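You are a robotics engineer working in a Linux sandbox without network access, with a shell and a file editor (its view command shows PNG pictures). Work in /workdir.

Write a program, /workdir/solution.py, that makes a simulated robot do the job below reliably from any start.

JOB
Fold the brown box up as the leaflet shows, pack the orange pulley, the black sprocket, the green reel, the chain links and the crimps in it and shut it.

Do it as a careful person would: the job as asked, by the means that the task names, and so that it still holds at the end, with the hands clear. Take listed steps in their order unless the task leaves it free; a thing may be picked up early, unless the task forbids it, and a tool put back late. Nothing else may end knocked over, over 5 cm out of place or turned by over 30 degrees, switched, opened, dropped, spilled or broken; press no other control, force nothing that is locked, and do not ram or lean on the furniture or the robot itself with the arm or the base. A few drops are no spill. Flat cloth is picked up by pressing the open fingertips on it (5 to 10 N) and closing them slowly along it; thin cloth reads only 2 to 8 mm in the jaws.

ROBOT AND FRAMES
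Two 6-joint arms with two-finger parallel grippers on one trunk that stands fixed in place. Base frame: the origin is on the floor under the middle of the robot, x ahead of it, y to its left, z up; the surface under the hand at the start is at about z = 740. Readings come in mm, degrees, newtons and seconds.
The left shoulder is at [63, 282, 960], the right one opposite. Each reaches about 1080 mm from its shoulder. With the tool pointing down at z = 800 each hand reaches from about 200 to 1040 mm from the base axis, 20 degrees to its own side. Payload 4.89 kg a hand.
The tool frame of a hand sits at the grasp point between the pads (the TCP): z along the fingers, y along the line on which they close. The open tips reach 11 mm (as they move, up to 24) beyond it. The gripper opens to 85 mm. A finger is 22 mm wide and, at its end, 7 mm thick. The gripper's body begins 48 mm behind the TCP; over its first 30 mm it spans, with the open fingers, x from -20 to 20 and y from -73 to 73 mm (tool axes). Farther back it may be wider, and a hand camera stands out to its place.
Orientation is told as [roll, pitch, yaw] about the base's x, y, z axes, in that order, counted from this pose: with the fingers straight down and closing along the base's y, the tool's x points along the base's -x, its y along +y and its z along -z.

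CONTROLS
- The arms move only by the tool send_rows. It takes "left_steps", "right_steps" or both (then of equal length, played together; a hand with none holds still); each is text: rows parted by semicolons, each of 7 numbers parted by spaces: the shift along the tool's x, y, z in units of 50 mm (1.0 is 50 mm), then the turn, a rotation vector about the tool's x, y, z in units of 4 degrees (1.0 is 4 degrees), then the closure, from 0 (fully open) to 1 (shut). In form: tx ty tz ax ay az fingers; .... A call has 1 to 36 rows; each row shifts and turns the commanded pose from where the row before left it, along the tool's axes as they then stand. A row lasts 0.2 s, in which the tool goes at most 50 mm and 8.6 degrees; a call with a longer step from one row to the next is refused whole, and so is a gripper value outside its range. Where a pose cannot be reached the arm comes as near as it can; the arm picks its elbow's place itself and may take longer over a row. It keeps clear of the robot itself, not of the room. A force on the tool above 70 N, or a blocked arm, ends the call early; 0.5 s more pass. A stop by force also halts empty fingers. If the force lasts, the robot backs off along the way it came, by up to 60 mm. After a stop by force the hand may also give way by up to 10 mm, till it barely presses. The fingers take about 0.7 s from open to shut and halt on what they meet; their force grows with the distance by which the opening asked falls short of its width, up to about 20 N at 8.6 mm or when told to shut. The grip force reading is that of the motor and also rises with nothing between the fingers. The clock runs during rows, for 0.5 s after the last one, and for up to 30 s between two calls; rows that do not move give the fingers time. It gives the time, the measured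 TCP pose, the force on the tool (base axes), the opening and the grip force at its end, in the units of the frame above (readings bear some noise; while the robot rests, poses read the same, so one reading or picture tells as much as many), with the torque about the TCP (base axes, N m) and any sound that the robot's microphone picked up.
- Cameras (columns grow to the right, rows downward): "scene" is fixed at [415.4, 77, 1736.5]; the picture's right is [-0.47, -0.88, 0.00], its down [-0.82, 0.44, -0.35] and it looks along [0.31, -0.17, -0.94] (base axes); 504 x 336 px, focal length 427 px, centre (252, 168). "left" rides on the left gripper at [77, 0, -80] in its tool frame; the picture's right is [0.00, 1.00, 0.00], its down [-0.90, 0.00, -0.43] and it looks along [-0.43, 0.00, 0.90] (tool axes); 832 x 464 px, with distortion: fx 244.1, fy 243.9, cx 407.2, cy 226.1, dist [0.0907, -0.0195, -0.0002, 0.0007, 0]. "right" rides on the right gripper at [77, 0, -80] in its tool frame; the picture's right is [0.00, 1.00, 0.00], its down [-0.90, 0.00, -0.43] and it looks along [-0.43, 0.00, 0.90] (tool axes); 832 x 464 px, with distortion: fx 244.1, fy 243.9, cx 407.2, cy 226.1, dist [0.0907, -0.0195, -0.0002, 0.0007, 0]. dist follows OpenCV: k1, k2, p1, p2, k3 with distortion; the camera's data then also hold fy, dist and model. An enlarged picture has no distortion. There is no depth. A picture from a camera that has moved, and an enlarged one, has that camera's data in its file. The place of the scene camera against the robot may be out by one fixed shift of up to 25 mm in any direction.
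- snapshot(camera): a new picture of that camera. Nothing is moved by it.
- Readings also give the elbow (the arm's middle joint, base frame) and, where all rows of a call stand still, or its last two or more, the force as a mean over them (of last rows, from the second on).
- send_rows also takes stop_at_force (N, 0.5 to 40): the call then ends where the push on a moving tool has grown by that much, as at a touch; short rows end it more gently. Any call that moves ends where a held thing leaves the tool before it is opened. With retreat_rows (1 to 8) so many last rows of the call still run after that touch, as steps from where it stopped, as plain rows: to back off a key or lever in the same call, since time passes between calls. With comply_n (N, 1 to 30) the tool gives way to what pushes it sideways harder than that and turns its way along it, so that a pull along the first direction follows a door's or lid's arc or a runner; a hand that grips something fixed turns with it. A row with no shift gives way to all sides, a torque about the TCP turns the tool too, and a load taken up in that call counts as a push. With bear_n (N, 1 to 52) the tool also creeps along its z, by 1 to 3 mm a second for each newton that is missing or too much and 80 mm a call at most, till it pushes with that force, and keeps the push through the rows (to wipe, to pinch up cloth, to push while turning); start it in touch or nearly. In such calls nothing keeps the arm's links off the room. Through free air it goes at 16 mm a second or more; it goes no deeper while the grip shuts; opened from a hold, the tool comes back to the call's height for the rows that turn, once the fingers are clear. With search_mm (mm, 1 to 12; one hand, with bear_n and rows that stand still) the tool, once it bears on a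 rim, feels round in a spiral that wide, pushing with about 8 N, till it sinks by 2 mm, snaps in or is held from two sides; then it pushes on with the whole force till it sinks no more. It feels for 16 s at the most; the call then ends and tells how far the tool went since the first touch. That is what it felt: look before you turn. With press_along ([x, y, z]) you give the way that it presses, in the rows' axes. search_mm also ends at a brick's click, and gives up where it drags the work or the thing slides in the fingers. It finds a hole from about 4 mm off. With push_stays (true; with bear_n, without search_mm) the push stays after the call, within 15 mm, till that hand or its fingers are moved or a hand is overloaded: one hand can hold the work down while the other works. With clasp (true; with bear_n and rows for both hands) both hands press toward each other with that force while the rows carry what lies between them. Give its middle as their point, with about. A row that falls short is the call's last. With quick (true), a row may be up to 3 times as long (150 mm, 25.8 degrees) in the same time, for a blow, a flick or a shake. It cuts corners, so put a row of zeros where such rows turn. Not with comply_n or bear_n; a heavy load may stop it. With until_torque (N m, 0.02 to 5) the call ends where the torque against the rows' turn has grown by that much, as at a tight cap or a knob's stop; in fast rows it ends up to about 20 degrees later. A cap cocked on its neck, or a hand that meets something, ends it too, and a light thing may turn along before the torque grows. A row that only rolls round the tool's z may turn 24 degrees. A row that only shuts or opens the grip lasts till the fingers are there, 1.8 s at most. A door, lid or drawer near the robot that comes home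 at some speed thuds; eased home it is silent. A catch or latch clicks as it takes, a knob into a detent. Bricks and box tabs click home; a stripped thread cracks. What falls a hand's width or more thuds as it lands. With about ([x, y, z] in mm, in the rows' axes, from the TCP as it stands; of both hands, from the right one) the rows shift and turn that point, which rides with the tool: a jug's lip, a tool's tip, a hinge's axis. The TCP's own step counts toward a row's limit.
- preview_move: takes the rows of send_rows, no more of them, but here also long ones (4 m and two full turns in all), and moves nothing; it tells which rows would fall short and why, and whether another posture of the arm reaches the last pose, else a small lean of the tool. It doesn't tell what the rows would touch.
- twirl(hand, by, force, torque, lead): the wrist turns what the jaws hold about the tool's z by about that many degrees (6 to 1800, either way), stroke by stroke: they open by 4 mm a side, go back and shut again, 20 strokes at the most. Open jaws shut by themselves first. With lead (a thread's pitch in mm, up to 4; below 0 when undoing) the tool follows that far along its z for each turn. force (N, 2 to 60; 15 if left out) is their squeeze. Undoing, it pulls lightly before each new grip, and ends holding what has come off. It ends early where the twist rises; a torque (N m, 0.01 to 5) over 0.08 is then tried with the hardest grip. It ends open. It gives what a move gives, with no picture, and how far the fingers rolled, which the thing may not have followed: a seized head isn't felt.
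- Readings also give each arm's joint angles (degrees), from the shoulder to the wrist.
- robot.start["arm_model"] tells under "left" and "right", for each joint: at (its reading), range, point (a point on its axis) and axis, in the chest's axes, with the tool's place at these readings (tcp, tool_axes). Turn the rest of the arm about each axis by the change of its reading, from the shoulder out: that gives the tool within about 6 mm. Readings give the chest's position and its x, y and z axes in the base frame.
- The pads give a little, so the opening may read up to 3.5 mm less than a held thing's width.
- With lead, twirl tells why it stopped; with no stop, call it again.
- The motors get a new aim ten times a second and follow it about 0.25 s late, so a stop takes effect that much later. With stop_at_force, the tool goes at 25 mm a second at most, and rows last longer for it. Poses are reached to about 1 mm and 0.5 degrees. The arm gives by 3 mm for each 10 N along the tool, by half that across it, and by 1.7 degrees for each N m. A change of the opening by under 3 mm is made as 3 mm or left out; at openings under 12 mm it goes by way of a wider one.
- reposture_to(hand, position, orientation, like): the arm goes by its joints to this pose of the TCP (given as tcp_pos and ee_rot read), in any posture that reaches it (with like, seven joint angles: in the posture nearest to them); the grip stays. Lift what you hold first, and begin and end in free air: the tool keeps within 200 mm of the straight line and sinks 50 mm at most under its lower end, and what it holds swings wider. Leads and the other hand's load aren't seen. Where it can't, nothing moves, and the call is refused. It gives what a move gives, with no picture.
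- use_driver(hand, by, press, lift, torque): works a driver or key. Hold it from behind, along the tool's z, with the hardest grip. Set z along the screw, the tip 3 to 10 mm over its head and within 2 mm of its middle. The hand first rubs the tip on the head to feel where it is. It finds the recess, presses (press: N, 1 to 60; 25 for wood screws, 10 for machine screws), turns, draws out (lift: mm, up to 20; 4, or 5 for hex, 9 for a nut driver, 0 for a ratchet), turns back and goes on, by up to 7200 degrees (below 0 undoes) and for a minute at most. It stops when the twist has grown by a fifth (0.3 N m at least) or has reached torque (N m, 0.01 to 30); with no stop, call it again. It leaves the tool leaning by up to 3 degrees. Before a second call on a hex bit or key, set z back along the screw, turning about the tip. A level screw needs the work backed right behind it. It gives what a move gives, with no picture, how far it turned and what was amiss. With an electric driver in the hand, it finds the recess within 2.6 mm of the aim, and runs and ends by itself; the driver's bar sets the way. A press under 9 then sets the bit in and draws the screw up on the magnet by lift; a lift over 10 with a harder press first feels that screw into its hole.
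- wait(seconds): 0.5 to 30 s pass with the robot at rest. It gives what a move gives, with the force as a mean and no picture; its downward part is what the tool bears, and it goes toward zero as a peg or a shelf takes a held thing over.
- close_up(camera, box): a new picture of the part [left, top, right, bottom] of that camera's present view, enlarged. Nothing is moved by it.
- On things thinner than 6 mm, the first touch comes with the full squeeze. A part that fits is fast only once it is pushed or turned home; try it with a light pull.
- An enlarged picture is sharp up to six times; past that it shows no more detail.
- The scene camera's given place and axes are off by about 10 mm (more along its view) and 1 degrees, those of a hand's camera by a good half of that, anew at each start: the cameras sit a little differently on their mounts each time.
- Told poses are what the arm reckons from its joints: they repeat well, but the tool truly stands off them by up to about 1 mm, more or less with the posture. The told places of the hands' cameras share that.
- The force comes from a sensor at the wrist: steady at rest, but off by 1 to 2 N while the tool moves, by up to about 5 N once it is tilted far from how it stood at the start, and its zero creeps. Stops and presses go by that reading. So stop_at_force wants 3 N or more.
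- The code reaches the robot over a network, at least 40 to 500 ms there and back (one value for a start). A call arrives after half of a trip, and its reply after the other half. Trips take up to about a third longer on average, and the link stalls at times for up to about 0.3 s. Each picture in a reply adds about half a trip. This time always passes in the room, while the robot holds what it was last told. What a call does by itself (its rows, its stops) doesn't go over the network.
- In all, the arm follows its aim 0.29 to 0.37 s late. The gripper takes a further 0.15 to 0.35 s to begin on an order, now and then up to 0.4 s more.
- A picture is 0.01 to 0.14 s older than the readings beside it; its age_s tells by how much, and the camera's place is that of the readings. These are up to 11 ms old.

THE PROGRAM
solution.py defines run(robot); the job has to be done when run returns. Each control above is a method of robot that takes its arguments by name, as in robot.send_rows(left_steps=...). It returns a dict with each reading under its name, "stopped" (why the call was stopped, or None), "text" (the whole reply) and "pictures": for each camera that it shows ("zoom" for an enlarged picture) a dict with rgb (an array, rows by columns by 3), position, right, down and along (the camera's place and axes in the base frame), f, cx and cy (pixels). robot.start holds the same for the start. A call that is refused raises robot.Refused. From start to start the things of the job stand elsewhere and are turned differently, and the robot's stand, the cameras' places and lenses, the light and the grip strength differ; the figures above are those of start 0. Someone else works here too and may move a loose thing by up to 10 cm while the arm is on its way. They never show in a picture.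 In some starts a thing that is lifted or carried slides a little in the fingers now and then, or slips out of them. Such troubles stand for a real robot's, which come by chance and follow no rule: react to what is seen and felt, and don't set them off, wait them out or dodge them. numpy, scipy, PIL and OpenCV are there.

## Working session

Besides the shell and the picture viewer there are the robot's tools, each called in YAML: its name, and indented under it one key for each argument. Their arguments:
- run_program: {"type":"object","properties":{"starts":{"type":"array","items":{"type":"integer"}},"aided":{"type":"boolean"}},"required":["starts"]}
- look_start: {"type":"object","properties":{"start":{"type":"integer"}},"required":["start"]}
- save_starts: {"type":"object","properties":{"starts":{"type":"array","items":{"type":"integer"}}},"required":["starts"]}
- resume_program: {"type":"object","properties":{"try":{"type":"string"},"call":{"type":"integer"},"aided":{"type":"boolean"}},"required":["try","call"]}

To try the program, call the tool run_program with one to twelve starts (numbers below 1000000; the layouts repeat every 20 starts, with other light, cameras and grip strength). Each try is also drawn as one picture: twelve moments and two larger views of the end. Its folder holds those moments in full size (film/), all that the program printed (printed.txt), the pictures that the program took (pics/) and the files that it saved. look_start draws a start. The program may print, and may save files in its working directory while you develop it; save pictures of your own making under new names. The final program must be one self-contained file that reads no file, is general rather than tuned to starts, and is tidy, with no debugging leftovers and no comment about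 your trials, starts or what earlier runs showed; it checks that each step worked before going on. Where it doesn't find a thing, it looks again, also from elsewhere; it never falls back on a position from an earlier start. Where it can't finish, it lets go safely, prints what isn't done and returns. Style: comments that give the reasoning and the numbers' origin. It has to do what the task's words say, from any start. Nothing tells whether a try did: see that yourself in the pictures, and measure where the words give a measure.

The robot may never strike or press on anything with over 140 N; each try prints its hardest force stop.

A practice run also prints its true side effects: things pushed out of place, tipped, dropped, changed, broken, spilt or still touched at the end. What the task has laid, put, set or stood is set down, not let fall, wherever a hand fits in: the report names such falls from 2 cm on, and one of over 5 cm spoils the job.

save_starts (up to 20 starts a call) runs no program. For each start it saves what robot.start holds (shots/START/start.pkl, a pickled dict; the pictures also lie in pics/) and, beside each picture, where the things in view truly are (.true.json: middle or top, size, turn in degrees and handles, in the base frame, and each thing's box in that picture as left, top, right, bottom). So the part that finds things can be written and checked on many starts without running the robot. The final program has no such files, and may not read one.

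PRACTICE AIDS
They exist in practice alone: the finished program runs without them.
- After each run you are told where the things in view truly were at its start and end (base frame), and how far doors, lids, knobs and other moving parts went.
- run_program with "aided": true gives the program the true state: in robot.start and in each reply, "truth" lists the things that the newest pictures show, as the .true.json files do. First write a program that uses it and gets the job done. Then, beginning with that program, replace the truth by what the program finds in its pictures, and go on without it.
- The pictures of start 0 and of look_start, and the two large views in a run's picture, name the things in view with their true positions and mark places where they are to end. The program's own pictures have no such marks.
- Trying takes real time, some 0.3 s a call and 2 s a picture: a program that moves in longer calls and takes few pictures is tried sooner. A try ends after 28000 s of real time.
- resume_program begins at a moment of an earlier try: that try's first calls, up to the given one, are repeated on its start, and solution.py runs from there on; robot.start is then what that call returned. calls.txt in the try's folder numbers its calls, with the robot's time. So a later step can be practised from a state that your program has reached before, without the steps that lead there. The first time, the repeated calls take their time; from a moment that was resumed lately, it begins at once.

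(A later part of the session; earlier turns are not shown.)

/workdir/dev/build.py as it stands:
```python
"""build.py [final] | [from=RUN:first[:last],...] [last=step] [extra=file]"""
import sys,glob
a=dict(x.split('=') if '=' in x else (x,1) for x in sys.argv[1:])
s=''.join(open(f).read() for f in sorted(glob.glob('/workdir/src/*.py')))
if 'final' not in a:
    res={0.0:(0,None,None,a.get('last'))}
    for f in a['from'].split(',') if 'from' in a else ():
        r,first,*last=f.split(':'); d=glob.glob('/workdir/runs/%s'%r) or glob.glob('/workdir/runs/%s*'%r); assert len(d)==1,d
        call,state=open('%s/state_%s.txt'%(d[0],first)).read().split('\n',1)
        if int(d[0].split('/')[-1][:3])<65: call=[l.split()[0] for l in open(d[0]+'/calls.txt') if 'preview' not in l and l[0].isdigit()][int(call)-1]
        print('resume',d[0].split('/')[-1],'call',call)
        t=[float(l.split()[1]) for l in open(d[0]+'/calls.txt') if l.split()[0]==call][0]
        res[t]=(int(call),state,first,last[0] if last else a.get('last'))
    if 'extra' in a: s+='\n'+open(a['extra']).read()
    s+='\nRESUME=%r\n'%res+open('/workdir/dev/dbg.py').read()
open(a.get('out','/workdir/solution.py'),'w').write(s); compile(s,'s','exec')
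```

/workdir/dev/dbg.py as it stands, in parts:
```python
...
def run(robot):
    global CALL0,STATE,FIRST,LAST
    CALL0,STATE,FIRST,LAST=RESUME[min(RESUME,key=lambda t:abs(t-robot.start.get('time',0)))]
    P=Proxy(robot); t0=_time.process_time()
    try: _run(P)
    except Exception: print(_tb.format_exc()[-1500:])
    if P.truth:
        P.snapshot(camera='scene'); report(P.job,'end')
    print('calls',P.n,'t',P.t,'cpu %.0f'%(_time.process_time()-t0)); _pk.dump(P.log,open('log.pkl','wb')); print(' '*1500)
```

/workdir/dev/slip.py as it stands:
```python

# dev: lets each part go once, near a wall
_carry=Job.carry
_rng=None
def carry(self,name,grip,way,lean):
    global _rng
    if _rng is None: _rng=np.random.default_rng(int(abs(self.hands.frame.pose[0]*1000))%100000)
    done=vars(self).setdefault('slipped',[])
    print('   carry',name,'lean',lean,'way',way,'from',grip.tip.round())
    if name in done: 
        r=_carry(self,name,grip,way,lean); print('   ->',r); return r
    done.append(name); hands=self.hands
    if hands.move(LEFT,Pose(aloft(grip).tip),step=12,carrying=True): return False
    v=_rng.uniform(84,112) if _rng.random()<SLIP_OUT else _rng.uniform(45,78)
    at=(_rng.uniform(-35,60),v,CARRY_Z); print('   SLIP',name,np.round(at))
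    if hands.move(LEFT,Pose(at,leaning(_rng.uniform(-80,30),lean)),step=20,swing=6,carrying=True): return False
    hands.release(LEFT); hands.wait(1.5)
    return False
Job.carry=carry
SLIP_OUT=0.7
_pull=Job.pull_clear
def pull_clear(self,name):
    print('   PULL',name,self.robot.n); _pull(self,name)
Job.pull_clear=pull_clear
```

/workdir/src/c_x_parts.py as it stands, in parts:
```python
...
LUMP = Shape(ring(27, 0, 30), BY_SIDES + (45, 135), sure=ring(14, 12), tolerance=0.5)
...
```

```bash
cd /workdir && cat > dev/pk.sh <<'EOF'
#!/bin/bash
# packing events of runs, in brief
for r in "$@"; do echo "## $r"; grep -E "carry|SLIP|PULL|->|Stopped|packed|Error|>  *[0-9]|UNSOUND|LUMP|TIPPED|FLIPPED|Trace" runs/$r/printed.txt | cut -c1-170; done
EOF
chmod +x dev/pk.sh; dev/pk.sh 082_start17
```

```text
## 082_start17
   carry orange pulley lean 15 way 75 from [ 28. 268.  15.]
   > 253 ['transfer:1533', 'carry:1670'] stopped in row 5 (left hand): the held thing left the tool; the commanded pose is now the 
   carry orange pulley lean 15 way 105 from [ 29. 267.  15.]
   -> True
   carry black sprocket lean 15 way 75 from [ 72. 188.  18.]
   SLIP black sprocket [-23. 107.  74.]
   carry black sprocket lean 15 way 15 from [-38. 103.   8.]
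   -> True
   carry green reel lean 15 way 75 from [125. 269.  15.]
   SLIP green reel [14. 56. 74.]
   carry green reel lean 15 way 15 from [14. 19.  8.]
   -> True
   carry chain links lean 15 way 90 from [167. 187.  15.]
   SLIP chain links [ 54. 100.  74.]
   carry chain links lean 30 way 0 from [ 41. 110.   5.]
   -> True
   carry crimps lean 15 way 90 from [214. 267.  15.]
   SLIP crimps [ 9. 97. 74.]
   PULL crimps 424
   carry crimps lean -15 way 0 from [ 16. 128.   5.]
   -> True
The box is folded, packed and shut.
```

```bash
cd /workdir && python3 - <<'EOF'
s=open('dev/dbg.py').read()
s=s.replace("print(' '*1500)","print(' '*4000)")
open('dev/dbg.py','w').write(s)
EOF
python3 dev/build.py extra=dev/slip.py
```

```text
(no output)
```

run_program:
  starts: [300,301,302,303,304,305,306,307]
  aided: true

```text
start 300: the program ran to its end; ended at 1078 s after 465 calls; force stops 0; side effects: none; picture: runs/083_start300/film.png
truly, at the start (base frame, mm): brown box middle [753.0, -186.0, 741.0], turned 174.0 degrees; orange pulley middle [665.0, 170.0, 758.0], turned -90.0 degrees; brown box inside top [752.0, -187.0, 743.0], turned 174.0 degrees; black sprocket middle [705.0, 90.0, 758.0], turned -90.0 degrees; green reel middle [750.0, 170.0, 759.0], turned -90.0 degrees; chain links middle [795.0, 90.0, 759.0], turned -90.0 degrees; crimps middle [840.0, 170.0, 759.0], turned -90.0 degrees; brown box right side middle [640.0, -173.0, 741.0], turned to 0.0 degrees (shut 90.0, open 0.0); goods board middle [750.0, 130.0, 745.0], turned -90.0 degrees; brown box right back ear middle [629.0, -278.0, 741.0], turned to 0.0 degrees (shut 90.0, open 0.0); brown box right front ear middle [652.0, -67.0, 741.0], turned to -0.0 degrees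 (shut 90.0, open 0.0); duster middle [824.0, 429.0, 760.0], its own corners [[754.0, 343.0, 741.0], [852.0, 386.0, 741.0], [919.0, 548.0, 758.0], [801.0, 362.0, 798.0]], 27% lying open; brown box right lid wing middle [628.0, -383.0, 741.0], turned to 0.0 degrees (shut 90.0, open 0.0); brown box back wall middle [741.0, -291.0, 741.0], turned to -0.0 degrees (shut 90.0, open 0.0); brown box front wall middle [764.0, -80.0, 741.0], turned to -0.0 degrees (shut 90.0, open 0.0); brown box wall top middle [767.0, -53.0, 741.0], turned to -0.0 degrees (shut 90.0, open 0.0)
truly, at the end (base frame, mm): brown box lid middle [636.0, -105.0, 786.0], turned to 92.0 degrees (shut 90.0, open 0.0); brown box wall top middle [636.0, -22.0, 790.0], turned to 80.5 degrees (shut 90.0, open 0.0); brown box right lid wing middle [551.0, -103.0, 768.0], turned to 87.8 degrees (shut 90.0, open 0.0); brown box right side middle [547.0, -101.0, 766.0], turned to 89.5 degrees (shut 90.0, open 0.0); brown box inner wall middle [636.0, -26.0, 767.0], turned to 98.6 degrees (shut 90.0, open 0.0); brown box lid flap middle [636.0, -29.0, 763.0], turned to 88.3 degrees (shut 90.0, open 0.0); brown box front wall middle [636.0, -19.0, 766.0], turned to 89.5 degrees (shut 90.0, open 0.0); brown box right back ear middle [574.0, -178.0, 766.0], turned to 92.2 degrees (shut 90.0, open 0.0); brown box back wall middle [636.0, -182.0, 766.0], turned to 90.5 degrees (shut 90.0, open 0.0); brown box left side middle [725.0, -101.0, 766.0], turned to 89.6 degrees (shut 90.0, open 0.0); goods board middle [750.0, 130.0, 745.0], turned -90.0 degrees; box leaflet middle [966.0, -164.0, 885.0], turned -90.0 degrees
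truly, parts that move: brown box right side turns from 90 (shut) to 0 (open) degrees: 0 at the start, -0.4 to 139.4 on the way, 89.5 at the end; brown box right back ear turns from 90 (shut) to 0 (open) degrees: 0 at the start, -10.2 to 172 on the way, 92.2 at the end; brown box right front ear turns from 90 (shut) to 0 (open) degrees: -0 at the start, -10.2 to 165.3 on the way, 89.6 at the end; brown box right lid wing turns from 90 (shut) to 0 (open) degrees: 0 at the start, -2.5 to 112.2 on the way, 87.8 at the end; brown box back wall turns from 90 (shut) to 0 (open) degrees: -0 at the start, -0.1 to 90.5 on the way, 90.5 at the end; brown box front wall turns from 90 (shut) to 0 (open) degrees: -0 at the start, -0 to 90.7 on the way, 89.5 at the end; brown box wall top turns from 90 (shut) to 0 (open) degrees: -0 at the start, -0 to 80.6 on the way, 80.5 at the end; brown box inner wall turns from 90 (shut) to 0 (open) degrees: 0 at the start, 0 to 123.2 on the way, 98.6 at the end

start 301: the program ran to its end; ended at 1325 s after 589 calls; force stops 0; side effects: none; picture: runs/083_start301/film.png
truly, at the start (base frame, mm): brown box middle [740.0, -181.0, 741.0], turned 167.0 degrees; orange pulley middle [665.0, 170.0, 758.0], turned -90.0 degrees; brown box inside top [740.0, -182.0, 743.0], turned 167.0 degrees; black sprocket middle [705.0, 90.0, 758.0], turned -90.0 degrees; green reel middle [750.0, 170.0, 759.0], turned -90.0 degrees; chain links middle [795.0, 90.0, 759.0], turned -90.0 degrees; crimps middle [840.0, 170.0, 759.0], turned -90.0 degrees; brown box right back ear middle [606.0, -258.0, 741.0], turned to 0.0 degrees (shut 90.0, open 0.0); brown box right side middle [630.0, -155.0, 741.0], turned to 0.0 degrees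 (shut 90.0, open 0.0); brown box right lid wing middle [592.0, -361.0, 741.0], turned to 0.0 degrees (shut 90.0, open 0.0); duster middle [824.0, 429.0, 760.0], its own corners [[754.0, 343.0, 741.0], [852.0, 386.0, 741.0], [919.0, 548.0, 758.0], [801.0, 362.0, 798.0]], 27% lying open; brown box back wall middle [716.0, -284.0, 741.0], turned to -0.0 degrees (shut 90.0, open 0.0); goods board middle [750.0, 130.0, 745.0], turned -90.0 degrees; brown box lid middle [693.0, -382.0, 741.0], turned to 0.0 degrees (shut 90.0, open 0.0); brown box right front ear middle [655.0, -51.0, 741.0], turned to -0.0 degrees (shut 90.0, open 0.0); brown box lid flap middle [672.0, -475.0, 741.0], turned to 0.0 degrees (shut 90.0, open 0.0)
truly, at the end (base frame, mm): brown box lid middle [634.0, -104.0, 786.0], turned to 91.9 degrees (shut 90.0, open 0.0); brown box wall top middle [633.0, -21.0, 790.0], turned to 80.6 degrees (shut 90.0, open 0.0); brown box right lid wing middle [548.0, -102.0, 768.0], turned to 87.8 degrees (shut 90.0, open 0.0); brown box right side middle [544.0, -100.0, 766.0], turned to 89.5 degrees (shut 90.0, open 0.0); brown box inner wall middle [633.0, -25.0, 767.0], turned to 98.4 degrees (shut 90.0, open 0.0); brown box lid flap middle [633.0, -28.0, 763.0], turned to 88.4 degrees (shut 90.0, open 0.0); brown box front wall middle [633.0, -18.0, 766.0], turned to 89.5 degrees (shut 90.0, open 0.0); brown box right back ear middle [572.0, -177.0, 766.0], turned to 92.5 degrees (shut 90.0, open 0.0); brown box back wall middle [634.0, -181.0, 766.0], turned to 90.6 degrees (shut 90.0, open 0.0); brown box left side middle [723.0, -99.0, 766.0], turned to 89.6 degrees (shut 90.0, open 0.0); goods board middle [750.0, 130.0, 745.0], turned -90.0 degrees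; box leaflet middle [971.0, -152.0, 885.0], turned -90.0 degrees
truly, parts that move: brown box right back ear turns from 90 (shut) to 0 (open) degrees: 0 at the start, -10.9 to 172 on the way, 92.5 at the end; brown box right side turns from 90 (shut) to 0 (open) degrees: 0 at the start, -0.2 to 139.8 on the way, 89.5 at the end; brown box right lid wing turns from 90 (shut) to 0 (open) degrees: 0 at the start, -3.9 to 110.9 on the way, 87.8 at the end; brown box back wall turns from 90 (shut) to 0 (open) degrees: -0 at the start, -0.1 to 90.6 on the way, 90.6 at the end; brown box lid turns from 90 (shut) to 0 (open) degrees: 0 at the start, -4.4 to 91.9 on the way, 91.9 at the end; brown box right front ear turns from 90 (shut) to 0 (open) degrees: -0 at the start, -10.9 to 163 on the way, 89.6 at the end; brown box lid flap turns from 90 (shut) to 0 (open) degrees: 0 at the start, 0 to 142.3 on the way, 88.4 at the end; brown box front wall turns from 90 (shut) to 0 (open) degrees: -0 at the start, -0 to 89.9 on the way, 89.5 at the end

start 302: the program ran to its end; ended at 968 s after 363 calls; force stops 0; side effects: none; picture: runs/083_start302/film.png
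truly, at the start (base frame, mm): brown box middle [828.0, -193.0, 741.0], turned -176.0 degrees; orange pulley middle [765.0, 170.0, 758.0], turned -90.0 degrees; brown box inside top [828.0, -194.0, 743.0], turned -176.0 degrees; black sprocket middle [805.0, 90.0, 758.0], turned -90.0 degrees; green reel middle [850.0, 170.0, 759.0], turned -90.0 degrees; chain links middle [895.0, 90.0, 759.0], turned -90.0 degrees; crimps middle [940.0, 170.0, 759.0], turned -90.0 degrees; brown box right side middle [715.0, -201.0, 741.0], turned to 0.0 degrees (shut 90.0, open 0.0); brown box right back ear middle [723.0, -306.0, 741.0], turned to 0.0 degrees (shut 90.0, open 0.0); brown box right front ear middle [707.0, -94.0, 741.0], turned to -0.0 degrees (shut 90.0, open 0.0); brown box right lid wing middle [742.0, -409.0, 741.0], turned to 0.0 degrees (shut 90.0, open 0.0); brown box back wall middle [836.0, -298.0, 741.0], turned to -0.0 degrees (shut 90.0, open 0.0); goods board middle [850.0, 130.0, 745.0], turned -90.0 degrees; duster middle [924.0, 429.0, 760.0], its own corners [[854.0, 343.0, 741.0], [952.0, 386.0, 741.0], [1019.0, 548.0, 758.0], [901.0, 362.0, 798.0]], 27% lying open; brown box front wall middle [820.0, -87.0, 741.0], turned to -0.0 degrees (shut 90.0, open 0.0); brown box lid middle [844.0, -398.0, 741.0], turned to 0.0 degrees (shut 90.0, open 0.0)
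truly, at the end (base frame, mm): brown box middle [732.0, -97.0, 741.0], turned -178.0 degrees; orange pulley middle [709.0, 43.0, 748.0], turned -95.0 degrees; brown box inside top [732.0, -98.0, 743.0], turned -178.0 degrees; black sprocket middle [806.0, 93.0, 758.0], turned -91.0 degrees; green reel middle [853.0, 172.0, 759.0], turned -91.0 degrees; chain links middle [896.0, 92.0, 759.0], turned -91.0 degrees; crimps middle [943.0, 171.0, 759.0], turned -91.0 degrees; brown box lid flap middle [738.0, -303.0, 902.0], turned to 83.9 degrees (shut 90.0, open 0.0); brown box wall top middle [729.0, -18.0, 790.0], turned to 80.8 degrees (shut 90.0, open 0.0); brown box inner wall middle [729.0, -22.0, 767.0], turned to 98.3 degrees (shut 90.0, open 0.0); brown box left side middle [821.0, -94.0, 766.0], turned to 89.5 degrees (shut 90.0, open 0.0); brown box front wall middle [729.0, -15.0, 766.0], turned to 89.5 degrees (shut 90.0, open 0.0); brown box right lid wing middle [644.0, -258.0, 844.0], turned to 65.2 degrees (shut 90.0, open 0.0); brown box left back ear middle [796.0, -171.0, 766.0], turned to 93.5 degrees (shut 90.0, open 0.0); brown box left lid wing middle [822.0, -251.0, 846.0], turned to 87.1 degrees (shut 90.0, open 0.0); brown box right side middle [642.0, -99.0, 766.0], turned to 89.5 degrees (shut 90.0, open 0.0)
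truly, parts that move: brown box right side turns from 90 (shut) to 0 (open) degrees: 0 at the start, -0.3 to 139 on the way, 89.5 at the end; brown box right back ear turns from 90 (shut) to 0 (open) degrees: 0 at the start, -9.4 to 172 on the way, 93.8 at the end; brown box right front ear turns from 90 (shut) to 0 (open) degrees: -0 at the start, -9.4 to 162.9 on the way, 89.6 at the end; brown box right lid wing turns from 90 (shut) to 0 (open) degrees: 0 at the start, 0 to 111.5 on the way, 65.2 at the end; brown box back wall turns from 90 (shut) to 0 (open) degrees: -0 at the start, -0.1 to 42.7 on the way, 42.7 at the end; brown box front wall turns from 90 (shut) to 0 (open) degrees: -0 at the start, -0 to 90.8 on the way, 89.5 at the end; brown box lid turns from 90 (shut) to 0 (open) degrees: 0 at the start, -2.9 to 17.2 on the way, 5 at the end; brown box wall top turns from 90 (shut) to 0 (open) degrees: -0 at the start, -0 to 99 on the way, 80.8 at the end

start 303: the program ran to its end; ended at 751 s after 333 calls; force stops 1, the hardest at 70 N; side effects: black sprocket was let fall 4 cm into its place; picture: runs/083_start303/film.png
truly, at the start (base frame, mm): brown box middle [745.0, -199.0, 741.0], turned -180.0 degrees; orange pulley middle [665.0, 170.0, 758.0], turned -90.0 degrees; brown box inside top [745.0, -200.0, 743.0], turned -180.0 degrees; black sprocket middle [705.0, 90.0, 758.0], turned -90.0 degrees; green reel middle [750.0, 170.0, 759.0], turned -90.0 degrees; chain links middle [795.0, 90.0, 759.0], turned -90.0 degrees; crimps middle [840.0, 170.0, 759.0], turned -90.0 degrees; brown box right back ear middle [632.0, -304.0, 741.0], turned to 0.0 degrees (shut 90.0, open 0.0); brown box back wall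 middle [745.0, -305.0, 741.0], turned to -0.0 degrees (shut 90.0, open 0.0); brown box right side middle [632.0, -199.0, 741.0], turned to 0.0 degrees (shut 90.0, open 0.0); duster middle [824.0, 429.0, 760.0], its own corners [[754.0, 343.0, 741.0], [852.0, 386.0, 741.0], [919.0, 548.0, 758.0], [801.0, 362.0, 798.0]], 27% lying open; brown box right lid wing middle [643.0, -408.0, 741.0], turned to 0.0 degrees (shut 90.0, open 0.0); goods board middle [750.0, 130.0, 745.0], turned -90.0 degrees; brown box lid middle [745.0, -405.0, 741.0], turned to 0.0 degrees (shut 90.0, open 0.0); brown box right front ear middle [631.0, -92.0, 741.0], turned to -0.0 degrees (shut 90.0, open 0.0); brown box left back ear middle [858.0, -304.0, 741.0], turned to 0.0 degrees (shut 90.0, open 0.0)
truly, at the end (base frame, mm): brown box middle [635.0, -100.0, 741.0], turned -178.0 degrees; orange pulley middle [687.0, -125.0, 751.0], turned -17.0 degrees; brown box inside top [635.0, -102.0, 743.0], turned -178.0 degrees; black sprocket middle [614.0, -73.0, 757.0], turned 84.0 degrees; green reel middle [750.0, 170.0, 759.0], turned -90.0 degrees; chain links middle [795.0, 90.0, 759.0], turned -90.0 degrees; crimps middle [840.0, 170.0, 759.0], turned -90.0 degrees; brown box lid flap middle [643.0, -311.0, 899.0], turned to 83.5 degrees (shut 90.0, open 0.0); brown box right lid wing middle [549.0, -264.0, 843.0], turned to 65.2 degrees (shut 90.0, open 0.0); brown box lid middle [642.0, -270.0, 829.0], turned to 4.2 degrees (shut 90.0, open 0.0); box leaflet middle [941.0, -104.0, 885.0], turned -102.0 degrees; brown box left lid wing middle [727.0, -256.0, 844.0], turned to 86.5 degrees (shut 90.0, open 0.0); goods board middle [750.0, 130.0, 745.0], turned -90.0 degrees; brown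 box right back ear middle [575.0, -180.0, 766.0], turned to 92.4 degrees (shut 90.0, open 0.0); brown box back wall middle [639.0, -199.0, 758.0], turned to 42.0 degrees (shut 90.0, open 0.0); brown box left back ear middle [700.0, -175.0, 766.0], turned to 92.1 degrees (shut 90.0, open 0.0)
truly, parts that move: brown box right back ear turns from 90 (shut) to 0 (open) degrees: 0 at the start, -7.3 to 172 on the way, 92.4 at the end; brown box back wall turns from 90 (shut) to 0 (open) degrees: -0 at the start, -0.2 to 42.3 on the way, 42 at the end; brown box right side turns from 90 (shut) to 0 (open) degrees: 0 at the start, -0.3 to 138 on the way, 88.7 at the end; brown box right lid wing turns from 90 (shut) to 0 (open) degrees: 0 at the start, 0 to 111.7 on the way, 65.2 at the end; brown box lid turns from 90 (shut) to 0 (open) degrees: 0 at the start, -0.2 to 16.6 on the way, 4.2 at the end; brown box right front ear turns from 90 (shut) to 0 (open) degrees: -0 at the start, -7.3 to 164.9 on the way, 89.6 at the end; brown box left back ear turns from 90 (shut) to 0 (open) degrees: 0 at the start, -10.8 to 172 on the way, 92.1 at the end; brown box front wall turns from 90 (shut) to 0 (open) degrees: -0 at the start, -0 to 90.7 on the way, 89.5 at the end

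start 304: the program ran to its end; ended at 1141 s after 460 calls; force stops 0; side effects: none; picture: runs/083_start304/film.png
truly, at the start (base frame, mm): brown box middle [738.0, -177.0, 741.0], turned 171.0 degrees; orange pulley middle [665.0, 170.0, 758.0], turned -90.0 degrees; brown box inside top [738.0, -179.0, 743.0], turned 171.0 degrees; black sprocket middle [705.0, 90.0, 758.0], turned -90.0 degrees; green reel middle [750.0, 170.0, 759.0], turned -90.0 degrees; chain links middle [795.0, 90.0, 759.0], turned -90.0 degrees; crimps middle [840.0, 170.0, 759.0], turned -90.0 degrees; brown box right back ear middle [610.0, -262.0, 741.0], turned to 0.0 degrees (shut 90.0, open 0.0); brown box back wall middle [721.0, -281.0, 741.0], turned to -0.0 degrees (shut 90.0, open 0.0); brown box right lid wing middle [603.0, -367.0, 741.0], turned to 0.0 degrees (shut 90.0, open 0.0); brown box lid middle [705.0, -380.0, 741.0], turned to 0.0 degrees (shut 90.0, open 0.0); brown box right side middle [626.0, -159.0, 741.0], turned to 0.0 degrees (shut 90.0, open 0.0); brown box left back ear middle [832.0, -299.0, 741.0], turned to 0.0 degrees (shut 90.0, open 0.0); brown box left lid wing middle [806.0, -400.0, 741.0], turned to 0.0 degrees (shut 90.0, open 0.0); brown box lid flap middle [689.0, -475.0, 741.0], turned to 0.0 degrees (shut 90.0, open 0.0); brown box left side middle [850.0, -195.0, 741.0], turned to 0.0 degrees (shut 90.0, open 0.0)
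truly, at the end (base frame, mm): brown box lid middle [635.0, -105.0, 786.0], turned to 92.0 degrees (shut 90.0, open 0.0); brown box wall top middle [638.0, -22.0, 790.0], turned to 80.9 degrees (shut 90.0, open 0.0); brown box right lid wing middle [550.0, -100.0, 768.0], turned to 87.8 degrees (shut 90.0, open 0.0); brown box right side middle [546.0, -97.0, 766.0], turned to 89.5 degrees (shut 90.0, open 0.0); brown box inner wall middle [638.0, -26.0, 767.0], turned to 98.2 degrees (shut 90.0, open 0.0); brown box lid flap middle [638.0, -29.0, 763.0], turned to 88.3 degrees (shut 90.0, open 0.0); brown box front wall middle [638.0, -19.0, 766.0], turned to 89.5 degrees (shut 90.0, open 0.0); brown box right back ear middle [571.0, -175.0, 766.0], turned to 92.2 degrees (shut 90.0, open 0.0); brown box back wall middle [633.0, -182.0, 766.0], turned to 90.5 degrees (shut 90.0, open 0.0); brown box left side middle [725.0, -103.0, 766.0], turned to 89.6 degrees (shut 90.0, open 0.0); goods board middle [750.0, 130.0, 745.0], turned -90.0 degrees; box leaflet middle [966.0, -173.0, 885.0], turned -92.0 degrees
truly, parts that move: brown box right back ear turns from 90 (shut) to 0 (open) degrees: 0 at the start, -9 to 172 on the way, 92.2 at the end; brown box back wall turns from 90 (shut) to 0 (open) degrees: -0 at the start, -0.1 to 90.5 on the way, 90.5 at the end; brown box right lid wing turns from 90 (shut) to 0 (open) degrees: 0 at the start, -1.9 to 111.7 on the way, 87.8 at the end; brown box lid turns from 90 (shut) to 0 (open) degrees: 0 at the start, -4.1 to 92 on the way, 92 at the end; brown box right side turns from 90 (shut) to 0 (open) degrees: 0 at the start, -0.2 to 138.9 on the way, 89.5 at the end; brown box left back ear turns from 90 (shut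) to 0 (open) degrees: 0 at the start, -10.3 to 172 on the way, 92.9 at the end; brown box left lid wing turns from 90 (shut) to 0 (open) degrees: 0 at the start, 0 to 146.5 on the way, 87.8 at the end; brown box lid flap turns from 90 (shut) to 0 (open) degrees: 0 at the start, 0 to 142.8 on the way, 88.3 at the end

start 305: the program ran to its end; ended at 866 s after 353 calls; force stops 0; side effects: spare pulley on the floor; picture: runs/083_start305/film.png
truly, at the start (base frame, mm): brown box middle [719.0, -168.0, 741.0], turned 178.0 degrees; orange pulley middle [665.0, 170.0, 758.0], turned -90.0 degrees; brown box inside top [719.0, -170.0, 743.0], turned 178.0 degrees; black sprocket middle [705.0, 90.0, 758.0], turned -90.0 degrees; green reel middle [750.0, 170.0, 759.0], turned -90.0 degrees; chain links middle [795.0, 90.0, 759.0], turned -90.0 degrees; crimps middle [840.0, 170.0, 759.0], turned -90.0 degrees; brown box right side middle [606.0, -164.0, 741.0], turned to 0.0 degrees (shut 90.0, open 0.0); brown box right front ear middle [610.0, -57.0, 741.0], turned to -0.0 degrees (shut 90.0, open 0.0); brown box right back ear middle [602.0, -270.0, 741.0], turned to 0.0 degrees (shut 90.0, open 0.0); brown box front wall middle [723.0, -63.0, 741.0], turned to -0.0 degrees (shut 90.0, open 0.0); brown box back wall middle [715.0, -274.0, 741.0], turned to -0.0 degrees (shut 90.0, open 0.0); brown box wall top middle [724.0, -35.0, 741.0], turned to -0.0 degrees (shut 90.0, open 0.0); goods board middle [750.0, 130.0, 745.0], turned -90.0 degrees; brown box right lid wing middle [609.0, -374.0, 741.0], turned to 0.0 degrees (shut 90.0, open 0.0); brown box inner wall middle [725.0, -8.0, 741.0], turned to 0.0 degrees (shut 90.0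, open 0.0)
truly, at the end (base frame, mm): brown box middle [633.0, -95.0, 741.0], turned -178.0 degrees; brown box inside top [633.0, -97.0, 743.0], turned -178.0 degrees; black sprocket middle [705.0, 90.0, 758.0], turned -90.0 degrees; green reel middle [750.0, 170.0, 759.0], turned -90.0 degrees; chain links middle [795.0, 90.0, 759.0], turned -90.0 degrees; crimps middle [840.0, 170.0, 759.0], turned -90.0 degrees; brown box wall top middle [630.0, -17.0, 790.0], turned to 86.4 degrees (shut 90.0, open 0.0); brown box lid flap middle [640.0, -307.0, 899.0], turned to 83.5 degrees (shut 90.0, open 0.0); brown box inner wall middle [630.0, -21.0, 766.0], turned to 92.7 degrees (shut 90.0, open 0.0); brown box left side middle [722.0, -92.0, 766.0], turned to 89.0 degrees (shut 90.0, open 0.0); brown box front wall middle [630.0, -14.0, 766.0], turned to 89.4 degrees (shut 90.0, open 0.0); brown box right lid wing middle [546.0, -259.0, 843.0], turned to 65.4 degrees (shut 90.0, open 0.0); brown box right front ear middle [570.0, -19.0, 766.0], turned to 89.6 degrees (shut 90.0, open 0.0); brown box left back ear middle [698.0, -170.0, 766.0], turned to 92.2 degrees (shut 90.0, open 0.0); brown box left lid wing middle [723.0, -252.0, 844.0], turned to 88.0 degrees (shut 90.0, open 0.0); brown box right side middle [543.0, -98.0, 766.0], turned to 89.0 degrees (shut 90.0, open 0.0)
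truly, parts that move: brown box right side turns from 90 (shut) to 0 (open) degrees: 0 at the start, -0.5 to 139.4 on the way, 89 at the end; brown box right front ear turns from 90 (shut) to 0 (open) degrees: -0 at the start, -10.4 to 166.8 on the way, 89.6 at the end; brown box right back ear turns from 90 (shut) to 0 (open) degrees: 0 at the start, -10.4 to 172 on the way, 91.9 at the end; brown box front wall turns from 90 (shut) to 0 (open) degrees: -0 at the start, -0 to 90.6 on the way, 89.4 at the end; brown box back wall turns from 90 (shut) to 0 (open) degrees: -0 at the start, -0.7 to 42.3 on the way, 42.2 at the end; brown box wall top turns from 90 (shut) to 0 (open) degrees: -0 at the start, -0.1 to 86.6 on the way, 86.4 at the end; brown box right lid wing turns from 90 (shut) to 0 (open) degrees: 0 at the start, 0 to 111.8 on the way, 65.4 at the end; brown box inner wall turns from 90 (shut) to 0 (open) degrees: 0 at the start, 0 to 125.2 on the way, 92.7 at the end

start 306: the program ran to its end; ended at 1197 s after 506 calls; force stops 0; side effects: green reel was let fall 5 cm into its place; picture: runs/083_start306/film.png
truly, at the start (base frame, mm): brown box middle [738.0, -181.0, 741.0], turned 173.0 degrees; orange pulley middle [665.0, 170.0, 758.0], turned -90.0 degrees; brown box inside top [738.0, -182.0, 743.0], turned 173.0 degrees; black sprocket middle [705.0, 90.0, 758.0], turned -90.0 degrees; green reel middle [750.0, 170.0, 759.0], turned -90.0 degrees; chain links middle [795.0, 90.0, 759.0], turned -90.0 degrees; crimps middle [840.0, 170.0, 759.0], turned -90.0 degrees; brown box right back ear middle [614.0, -272.0, 741.0], turned to 0.0 degrees (shut 90.0, open 0.0); brown box back wall middle [726.0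, -286.0, 741.0], turned to -0.0 degrees (shut 90.0, open 0.0); brown box right side middle [626.0, -167.0, 741.0], turned to 0.0 degrees (shut 90.0, open 0.0); brown box right lid wing middle [611.0, -376.0, 741.0], turned to 0.0 degrees (shut 90.0, open 0.0); brown box lid middle [714.0, -385.0, 741.0], turned to 0.0 degrees (shut 90.0, open 0.0); brown box right front ear middle [639.0, -61.0, 741.0], turned to -0.0 degrees (shut 90.0, open 0.0); brown box left back ear middle [838.0, -298.0, 741.0], turned to 0.0 degrees (shut 90.0, open 0.0); brown box front wall middle [751.0, -76.0, 741.0], turned to -0.0 degrees (shut 90.0, open 0.0); brown box left side middle [851.0, -194.0, 741.0], turned to 0.0 degrees (shut 90.0, open 0.0)
truly, at the end (base frame, mm): brown box middle [634.0, -100.0, 741.0], turned 179.0 degrees; orange pulley middle [682.0, -125.0, 751.0], turned 148.0 degrees; brown box inside top [634.0, -102.0, 743.0], turned 179.0 degrees; black sprocket middle [589.0, -121.0, 751.0], turned -151.0 degrees; green reel middle [692.0, 37.0, 749.0], turned 49.0 degrees; chain links middle [796.0, 96.0, 759.0], turned -93.0 degrees; crimps middle [845.0, 174.0, 759.0], turned -93.0 degrees; brown box wall top middle [635.0, -21.0, 790.0], turned to 80.7 degrees (shut 90.0, open 0.0); brown box lid flap middle [631.0, -307.0, 901.0], turned to 85.0 degrees (shut 90.0, open 0.0); brown box inner wall middle [635.0, -25.0, 767.0], turned to 98.4 degrees (shut 90.0, open 0.0); brown box left side middle [723.0, -101.0, 766.0], turned to 88.9 degrees (shut 90.0, open 0.0); brown box front wall middle [635.0, -18.0, 766.0], turned to 89.5 degrees (shut 90.0, open 0.0); brown box right lid wing middle [540.0, -257.0, 844.0], turned to 65.5 degrees (shut 90.0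, open 0.0); brown box left back ear middle [695.0, -178.0, 766.0], turned to 92.7 degrees (shut 90.0, open 0.0); brown box left lid wing middle [718.0, -258.0, 845.0], turned to 86.9 degrees (shut 90.0, open 0.0); brown box right side middle [544.0, -99.0, 766.0], turned to 88.9 degrees (shut 90.0, open 0.0)
truly, parts that move: brown box right back ear turns from 90 (shut) to 0 (open) degrees: 0 at the start, -10.3 to 172 on the way, 95.6 at the end; brown box back wall turns from 90 (shut) to 0 (open) degrees: -0 at the start, -0.1 to 42.7 on the way, 42.6 at the end; brown box right side turns from 90 (shut) to 0 (open) degrees: 0 at the start, -0.1 to 139.5 on the way, 88.9 at the end; brown box right lid wing turns from 90 (shut) to 0 (open) degrees: 0 at the start, -2.4 to 112 on the way, 65.5 at the end; brown box lid turns from 90 (shut) to 0 (open) degrees: 0 at the start, -1.7 to 17 on the way, 4.8 at the end; brown box right front ear turns from 90 (shut) to 0 (open) degrees: -0 at the start, -10.4 to 163.5 on the way, 89.6 at the end; brown box left back ear turns from 90 (shut) to 0 (open) degrees: 0 at the start, -11.4 to 172 on the way, 92.7 at the end; brown box front wall turns from 90 (shut) to 0 (open) degrees: -0 at the start, -0 to 89.6 on the way, 89.5 at the end

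start 307: the program ran to its end; ended at 1250 s after 555 calls; force stops 0; side effects: spare crimps was dropped, not set down; crimps was let fall 5 cm into its place; picture: runs/083_start307/film.png
truly, at the start (base frame, mm): brown box middle [642.0, -109.0, 741.0], turned -178.0 degrees; orange pulley middle [565.0, 220.0, 758.0], turned -90.0 degrees; brown box inside top [642.0, -111.0, 743.0], turned -178.0 degrees; black sprocket middle [605.0, 140.0, 758.0], turned -90.0 degrees; green reel middle [650.0, 220.0, 759.0], turned -90.0 degrees; chain links middle [695.0, 140.0, 759.0], turned -90.0 degrees; crimps middle [740.0, 220.0, 759.0], turned -90.0 degrees; brown box back wall middle [646.0, -215.0, 741.0], turned to -0.0 degrees (shut 90.0, open 0.0); brown box lid middle [650.0, -315.0, 741.0], turned to 0.0 degrees (shut 90.0, open 0.0); brown box right back ear middle [533.0, -219.0, 741.0], turned to 0.0 degrees (shut 90.0, open 0.0); brown box right lid wing middle [547.0, -322.0, 741.0], turned to 0.0 degrees (shut 90.0, open 0.0); brown box left back ear middle [759.0, -210.0, 741.0], turned to 0.0 degrees (shut 90.0, open 0.0); brown box left lid wing middle [753.0, -314.0, 741.0], turned to 0.0 degrees (shut 90.0, open 0.0); brown box right side middle [529.0, -114.0, 741.0], turned to 0.0 degrees (shut 90.0, open 0.0); brown box lid flap middle [654.0, -411.0, 741.0], turned to 0.0 degrees (shut 90.0, open 0.0); duster middle [724.0, 479.0, 760.0], its own corners [[654.0, 393.0, 741.0], [752.0, 436.0, 741.0], [819.0, 598.0, 758.0], [701.0, 412.0, 798.0]], 27% lying open
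truly, at the end (base frame, mm): brown box lid middle [534.0, -53.0, 786.0], turned to 92.0 degrees (shut 90.0, open 0.0); brown box wall top middle [531.0, 30.0, 790.0], turned to 80.4 degrees (shut 90.0, open 0.0); brown box right lid wing middle [449.0, -54.0, 768.0], turned to 87.8 degrees (shut 90.0, open 0.0); brown box right side middle [445.0, -52.0, 766.0], turned to 89.5 degrees (shut 90.0, open 0.0); brown box inner wall middle [531.0, 26.0, 767.0], turned to 98.7 degrees (shut 90.0, open 0.0); brown box lid flap middle [531.0, 23.0, 763.0], turned to 88.3 degrees (shut 90.0, open 0.0); brown box front wall middle [531.0, 33.0, 766.0], turned to 89.5 degrees (shut 90.0, open 0.0); brown box right back ear middle [475.0, -128.0, 766.0], turned to 92.1 degrees (shut 90.0, open 0.0); brown box back wall middle [537.0, -130.0, 766.0], turned to 90.4 degrees (shut 90.0, open 0.0); brown box left side middle [623.0, -45.0, 766.0], turned to 89.5 degrees (shut 90.0, open 0.0); goods board middle [650.0, 180.0, 745.0], turned -90.0 degrees; box leaflet middle [869.0, -88.0, 885.0], turned -90.0 degrees
truly, parts that move: brown box back wall turns from 90 (shut) to 0 (open) degrees: -0 at the start, -0.1 to 90.4 on the way, 90.4 at the end; brown box lid turns from 90 (shut) to 0 (open) degrees: 0 at the start, -2.6 to 92 on the way, 92 at the end; brown box right back ear turns from 90 (shut) to 0 (open) degrees: 0 at the start, -11 to 172 on the way, 92.1 at the end; brown box right lid wing turns from 90 (shut) to 0 (open) degrees: 0 at the start, 0 to 112.2 on the way, 87.8 at the end; brown box left back ear turns from 90 (shut) to 0 (open) degrees: 0 at the start, -9.2 to 172 on the way, 91.7 at the end; brown box left lid wing turns from 90 (shut) to 0 (open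) degrees: 0 at the start, 0 to 146.7 on the way, 87.8 at the end; brown box right side turns from 90 (shut) to 0 (open) degrees: 0 at the start, -0.2 to 139.8 on the way, 89.5 at the end; brown box lid flap turns from 90 (shut) to 0 (open) degrees: 0 at the start, 0 to 141.9 on the way, 88.3 at the end
```

```bash
cd /workdir; dev/pk.sh 083_start302 083_start303 083_start306 083_start301 083_start307; grep -A14 "SLIP" runs/083_start302/printed.txt | cut -c1-150 | head -5; grep -E "out.*pull" runs/083_start302/printed.txt | cut -c1-60; grep -E "out.*reel" runs/083_start306/printed.txt | tail -14| cut -c1-60
```

```text
## 083_start302
   > 124 ['fold_front_wall:1248', 'roll_inner_wall:1211'] stopped in row 6 (left hand): the held thing left the tool; the commanded pose is now the 
   > 137 ['fold_front_wall:1249', 'seat_tabs:1226'] heard: click, click
   carry orange pulley lean 15 way 75 from [ 40. 265.  15.]
   SLIP orange pulley [-32. 109.  74.]
    266 out pull TIPPED(-28,108,0) e1.6 y-3 spro(82,185,10) e1.9 reel(129,264,10) e1.6 link(174,182,10) e3.1 y-6 crim(223,262,10) e5.5 y-2
   PULL orange pulley 266
   carry orange pulley lean 15 way 60 from [-17. 138.   5.]
   > 309 ['carry:1668', 'carry:1510'] stopped in row 3 (left hand): the held thing left the tool; the commanded pose is now the 
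   -> False
   > 328 ['pack_part:1550', 'seek:1376'] left hand out of reach, approached as far as the arm can: row 10 (row 10: joint 3 at its e
    346 out pull LUMP(-17,155,0) e14.5 y-85 spro(82,188,10) e1.1 link(172,183,10) e1.2 y3
    349 out pull LUMP(149,185,10) e172.0 y-17 spro(82,187,10) e1.0
   PULL orange pulley 349
Stopped: the orange pulley cannot be packed. Not done: pack, shut lid.
## 083_start303
   > 128 ['fold_front_wall:1248', 'roll_inner_wall:1211'] stopped in row 2 (left hand): the held thing left the tool; the commanded pose is now the 
   > 129 ['fold_front_wall:1248', 'roll_inner_wall:1211'] stopped in row 1 (left hand): the held thing left the tool; the commanded pose is now the 
   > 139 ['fold_front_wall:1249', 'seat_tabs:1233'] heard: click, click
   carry orange pulley lean 15 way 90 from [ 43. 268.  15.]
   SLIP orange pulley [  0. 106.  74.]
   carry orange pulley lean 15 way 15 from [ -1. 116.   5.]
   -> True
   carry black sprocket lean 15 way 90 from [ 80. 187.  18.]
   SLIP black sprocket [-14.  67.  74.]
    322 out spro LUMP(417,256,0) e491.9 y-84
   > 328 ['transfer:1530', 'approach:1473'] stopped in row 12 (left hand): the force on the tool passed its limit at 70 N (the reading
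Stopped: the left hand was stopped (stopped in row 12 (left hand): the force on the tool passed its limit at 70 N (the readings are from after the stop); the commanded po
## 083_start306
   > 27 ['drag:989', 'let_up:834'] stopped in row 3 (right hand): the held thing left the tool; the commanded pose is now the
   > 136 ['fold_front_wall:1248', 'roll_inner_wall:1211'] stopped in row 2 (left hand): the held thing left the tool; the commanded pose is now the 
   > 139 ['fold_front_wall:1248', 'roll_inner_wall:1211'] stopped in row 1 (left hand): the held thing left the tool; the commanded pose is now the 
   > 141 ['fold_front_wall:1249', 'seat_tabs:1221'] heard: click, click
   > 155 ['drag:989', 'let_up:834'] stopped in row 3 (right hand): the held thing left the tool; the commanded pose is now the
   carry orange pulley lean 15 way 75 from [ 26. 270.  15.]
   SLIP orange pulley [13. 53. 74.]
    251 in pull TIPPED(17,37,3) e1.2 y0
   PULL orange pulley 251
   carry orange pulley lean 15 way 30 from [17.  9.  8.]
   -> True
   carry black sprocket lean 15 way 75 from [ 70. 191.  18.]
   SLIP black sprocket [ 44. 101.  74.]
    299 out spro FLIPPED(45,143,0) e1.1
    333 out spro TIPPED(50,143,0) reel(119,281,10)
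    336 out spro FLIPPED(50,143,0)
    339 out spro FLIPPED(50,144,0)
    342 out spro FLIPPED(50,142,0)
    345 out spro FLIPPED(50,143,0)
    353 out spro TIPPED(50,144,0) reel(117,281,10) link(160,199,10) crim(209,277,10)
    356 out spro FLIPPED(50,144,0) reel(118,280,10)
    359 out spro FLIPPED(50,144,0)
    374 out spro TIPPED(57,127,0) reel(119,281,10) link(161,199,10) crim(210,276,10)
    377 out spro TIPPED(59,128,0)
   carry black sprocket lean 15 way 0 from [ 59. 128.  10.]
   -> True
   carry green reel lean 15 way 75 from [119. 281.  15.]
   SLIP green reel [59. 96. 74.]
    411 in pull(49,-24,3) e1.2 spro TIPPED(-44,-22,3) e1.0 y-35
    427 in pull(49,-24,3) e1.7 spro TIPPED(-44,-22,3) e1.5 y-35
    443 in pull(49,-24,3) e1.6 spro TIPPED(-44,-21,3) e1.6 y-35
    461 in pull(49,-24,3) e1.4 spro TIPPED(-44,-22,3) e1.6 y-35
    481 out reel TIPPED(57,146,0) e9.7 y-43 link(160,199,10) e1.6 y-0 crim(209,277,10) e1.2 y1
    484 out reel TIPPED(46,138,0) e11.1 y36
   carry green reel lean 15 way 15 from [ 57. 137.   5.]
   > 495 ['carry:1668', 'carry:1510'] stopped in row 5 (left hand): the held thing left the tool; the commanded pose is now the 
   -> False
    501 in pull(49,-24,3) e1.5 spro TIPPED(-44,-22,3) e1.3 y-28
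Stopped: the green reel cannot be packed. Not done: pack, shut lid.
## 083_start301
   > 27 ['drag:989', 'let_up:834'] stopped in row 3 (right hand): the held thing left the tool; the commanded pose is now the
   > 150 ['fold_front_wall:1249', 'seat_tabs:1226'] heard: click, click
   > 161 ['drag:989', 'let_up:834'] stopped in row 3 (right hand): the held thing left the tool; the commanded pose is now the
   carry orange pulley lean 15 way 75 from [ 32. 266.  15.]
   SLIP orange pulley [ 0. 94. 74.]
    333 out pull TIPPED(4,142,0) e13.1 y-74 spro(74,188,10) e1.5 reel(119,268,10) e1.8 link(164,187,10) e1.3 y-1 crim(210,266,10) e1.7 y-0
   carry orange pulley lean 15 way 15 from [  1. 131.   5.]
   -> True
   carry black sprocket lean 15 way 75 from [ 74. 188.  18.]
   SLIP black sprocket [21. 90. 74.]
    377 out spro TIPPED(43,127,0) e2.6 y19 reel(120,269,10) e1.0 link(165,189,10) e1.7 y-1 crim(211,268,10) e2.0 y-0
   PULL black sprocket 377
    389 out spro TIPPED(25,126,0) e3.3 y21 reel(119,270,10) e1.8 link(164,189,10) e1.4 y0 crim(210,268,10) e1.9 y2
   PULL black sprocket 389
    404 out spro TIPPED(25,124,0) e2.2 y12 reel(121,270,10) e3.2 crim(215,271,10) e6.7 y0
   PULL black sprocket 404
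    417 out spro FLIPPED(9,119,0) e1.5 reel(119,269,10) e1.3 link(164,188,10) e1.5 y-0 crim(211,268,10) e2.4 y-1
    420 out spro FLIPPED(9,119,0) e1.3
   carry black sprocket lean 15 way 30 from [  9. 119.   8.]
   -> True
   carry green reel lean 15 way 75 from [119. 269.  15.]
   SLIP green reel [ 22. 107.  74.]
    452 in pull(49,-24,3) e0.9 spro FLIPPED(-50,-22,3) e1.4
   carry green reel lean 15 way 15 from [ 20. 113.   5.]
   -> True
    478 in pull(49,-23,3) e1.3 spro FLIPPED(-50,-22,3) e1.3 reel(1,-38,3) e1.0
   carry chain links lean 15 way 90 from [164. 189.  15.]
   SLIP chain links [15. 90. 74.]
    495 in pull(49,-23,3) e1.4 spro FLIPPED(-49,-21,3) e1.8 reel(2,-38,3) e1.1
   carry chain links lean 15 way 0 from [ 35. 128.   5.]
   -> True
    521 in pull(50,-24,3) e1.3 spro FLIPPED(-49,-22,3) e1.5 reel(2,-38,3) e1.1 link(26,34,3) e1.6 y-1
   carry crimps lean 15 way 90 from [209. 268.  15.]
   SLIP crimps [ 8. 86. 74.]
    538 in pull(50,-24,3) e1.1 spro FLIPPED(-49,-22,3) e1.4 reel(2,-37,3) e1.0 link(26,33,3) e1.2 y-0
    546 out crim TIPPED(-25,126,0) e1.3 y2
    549 out crim TIPPED(-25,127,0) e2.7 y1
   carry crimps lean 15 way 90 from [-25. 127.  10.]
   -> True
    564 in pull(49,-24,3) e1.1 spro FLIPPED(-49,-22,3) e1.6 reel(1,-37,3) e1.0 link(27,33,3) e1.7 y-1 crim TIPPED(-26,33,3) e2.7 y-2
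    566 in pull(49,-23,3) e1.4 spro FLIPPED(-49,-22,3) e1.5 reel(1,-38,3) e1.1 link(27,33,3) e1.8 y0 crim TIPPED(-26,33,3) e2.4 y-2
The box is folded, packed and shut.
## 083_start307
   > 139 ['fold_front_wall:1249', 'seat_tabs:1233'] heard: click, click
   carry orange pulley lean 15 way 90 from [ 43. 266.  15.]
   SLIP orange pulley [-34.  95.  74.]
   carry orange pulley lean 15 way 75 from [-35. 143.   5.]
   -> True
   carry black sprocket lean 15 way 90 from [ 82. 185.  18.]
   SLIP black sprocket [ 50. 100.  74.]
    297 out spro FLIPPED(49,131,0) e1.3 reel(128,263,10) e0.1
   > 302 ['transfer:1532', 'grasp:1488'] stopped in row 6 (left hand): the held thing left the tool; the commanded pose is now the 
    315 out spro TIPPED(40,115,0) e1.4 y-88 reel(128,263,10) e0.6 link(172,181,10) e1.5 y-0 crim(221,260,10) e2.5 y-2
    321 out spro TIPPED(40,116,0) e1.7 y-78 link(171,181,10) e0.9 y1
    324 out spro TIPPED(42,116,0) e2.5 y-88
   carry black sprocket lean 15 way 0 from [ 42. 116.  10.]
   -> True
   carry green reel lean 15 way 90 from [128. 263.  15.]
   SLIP green reel [-15.  84.  74.]
   carry green reel lean 15 way 120 from [-22. 215.   5.]
   -> True
   carry chain links lean 15 way 90 from [170. 180.  15.]
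   SLIP chain links [-11.  85.  74.]
   PULL chain links 428
   carry chain links lean 15 way 90 from [-19. 135.   5.]
   -> True
   carry crimps lean 15 way 90 from [219. 258.  15.]
   SLIP crimps [-7. 57. 74.]
    479 in pull(48,-24,3) e0.2 reel(1,-38,3) e1.3 link TIPPED(23,28,3) e5.6 y-4 crim(-10,57,3) e4.5 y3
   PULL crimps 479
    486 in pull(48,-24,3) e0.4 reel(0,-38,3) e0.8 link TIPPED(23,28,3) e5.1 y-3 crim(-11,55,3) e4.2 y2
   PULL crimps 486
   PULL crimps 493
   PULL crimps 500
   PULL crimps 507
The box is folded, packed and shut.
   SLIP orange pulley [-32. 109.  74.]
  258 l (136, 0) [730.7 -96.7   2.2] err [-1.2 -0.1  0.4] 
    258 in
  260 l (134, 0) [732.5 -96.2   1.6] err [ 0.7  0.4 -0. ] nbe 88/94 bw 42/43
    260 in
    243 out pull(43,265,10) e1.3 spro(80,183,10) e0.9 reel(1
    246 out pull(40,265,10) e2.3
    266 out pull TIPPED(-28,108,0) e1.6 y-3 spro(82,185,10) 
    287 out pull(-16,139,0) e2.5 spro(81,184,10) e0.6 reel(1
    300 out pull(-16,138,0) e1.2 spro(82,185,10) e1.9 reel(1
    303 out pull(-17,138,0) e2.2
    343 out pull(-17,144,0) e4.0 spro(82,186,10) e1.4 reel(1
    346 out pull LUMP(-17,155,0) e14.5 y-85 spro(82,188,10) 
    349 out pull LUMP(149,185,10) e172.0 y-17 spro(82,187,10
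    394 out reel(119,280,10) e1.0 link(161,198,10) e1.1 y1 c
    397 out reel(119,281,10) e1.2
    415 out reel(56,137,0) e1.6 link(160,199,10) e1.6 y-2 cr
    418 out reel(56,137,0) e1.6
    431 out reel(57,138,0) e1.3 link(161,199,10) e1.1 y1 cri
    434 out reel(57,137,0) e1.3
    449 out reel(56,136,0) e1.3
    452 out reel(56,138,0) e1.9
    465 out reel(56,138,0) e1.6 link(160,199,10) e1.7 y-0 cr
    468 out reel(56,137,0) e1.4
    481 out reel TIPPED(57,146,0) e9.7 y-43 link(160,199,10)
    484 out reel TIPPED(46,138,0) e11.1 y36
    487 out reel(57,138,0) e1.5
    490 out reel(57,137,0) e1.1 link(160,199,10) e1.2 y-0
```

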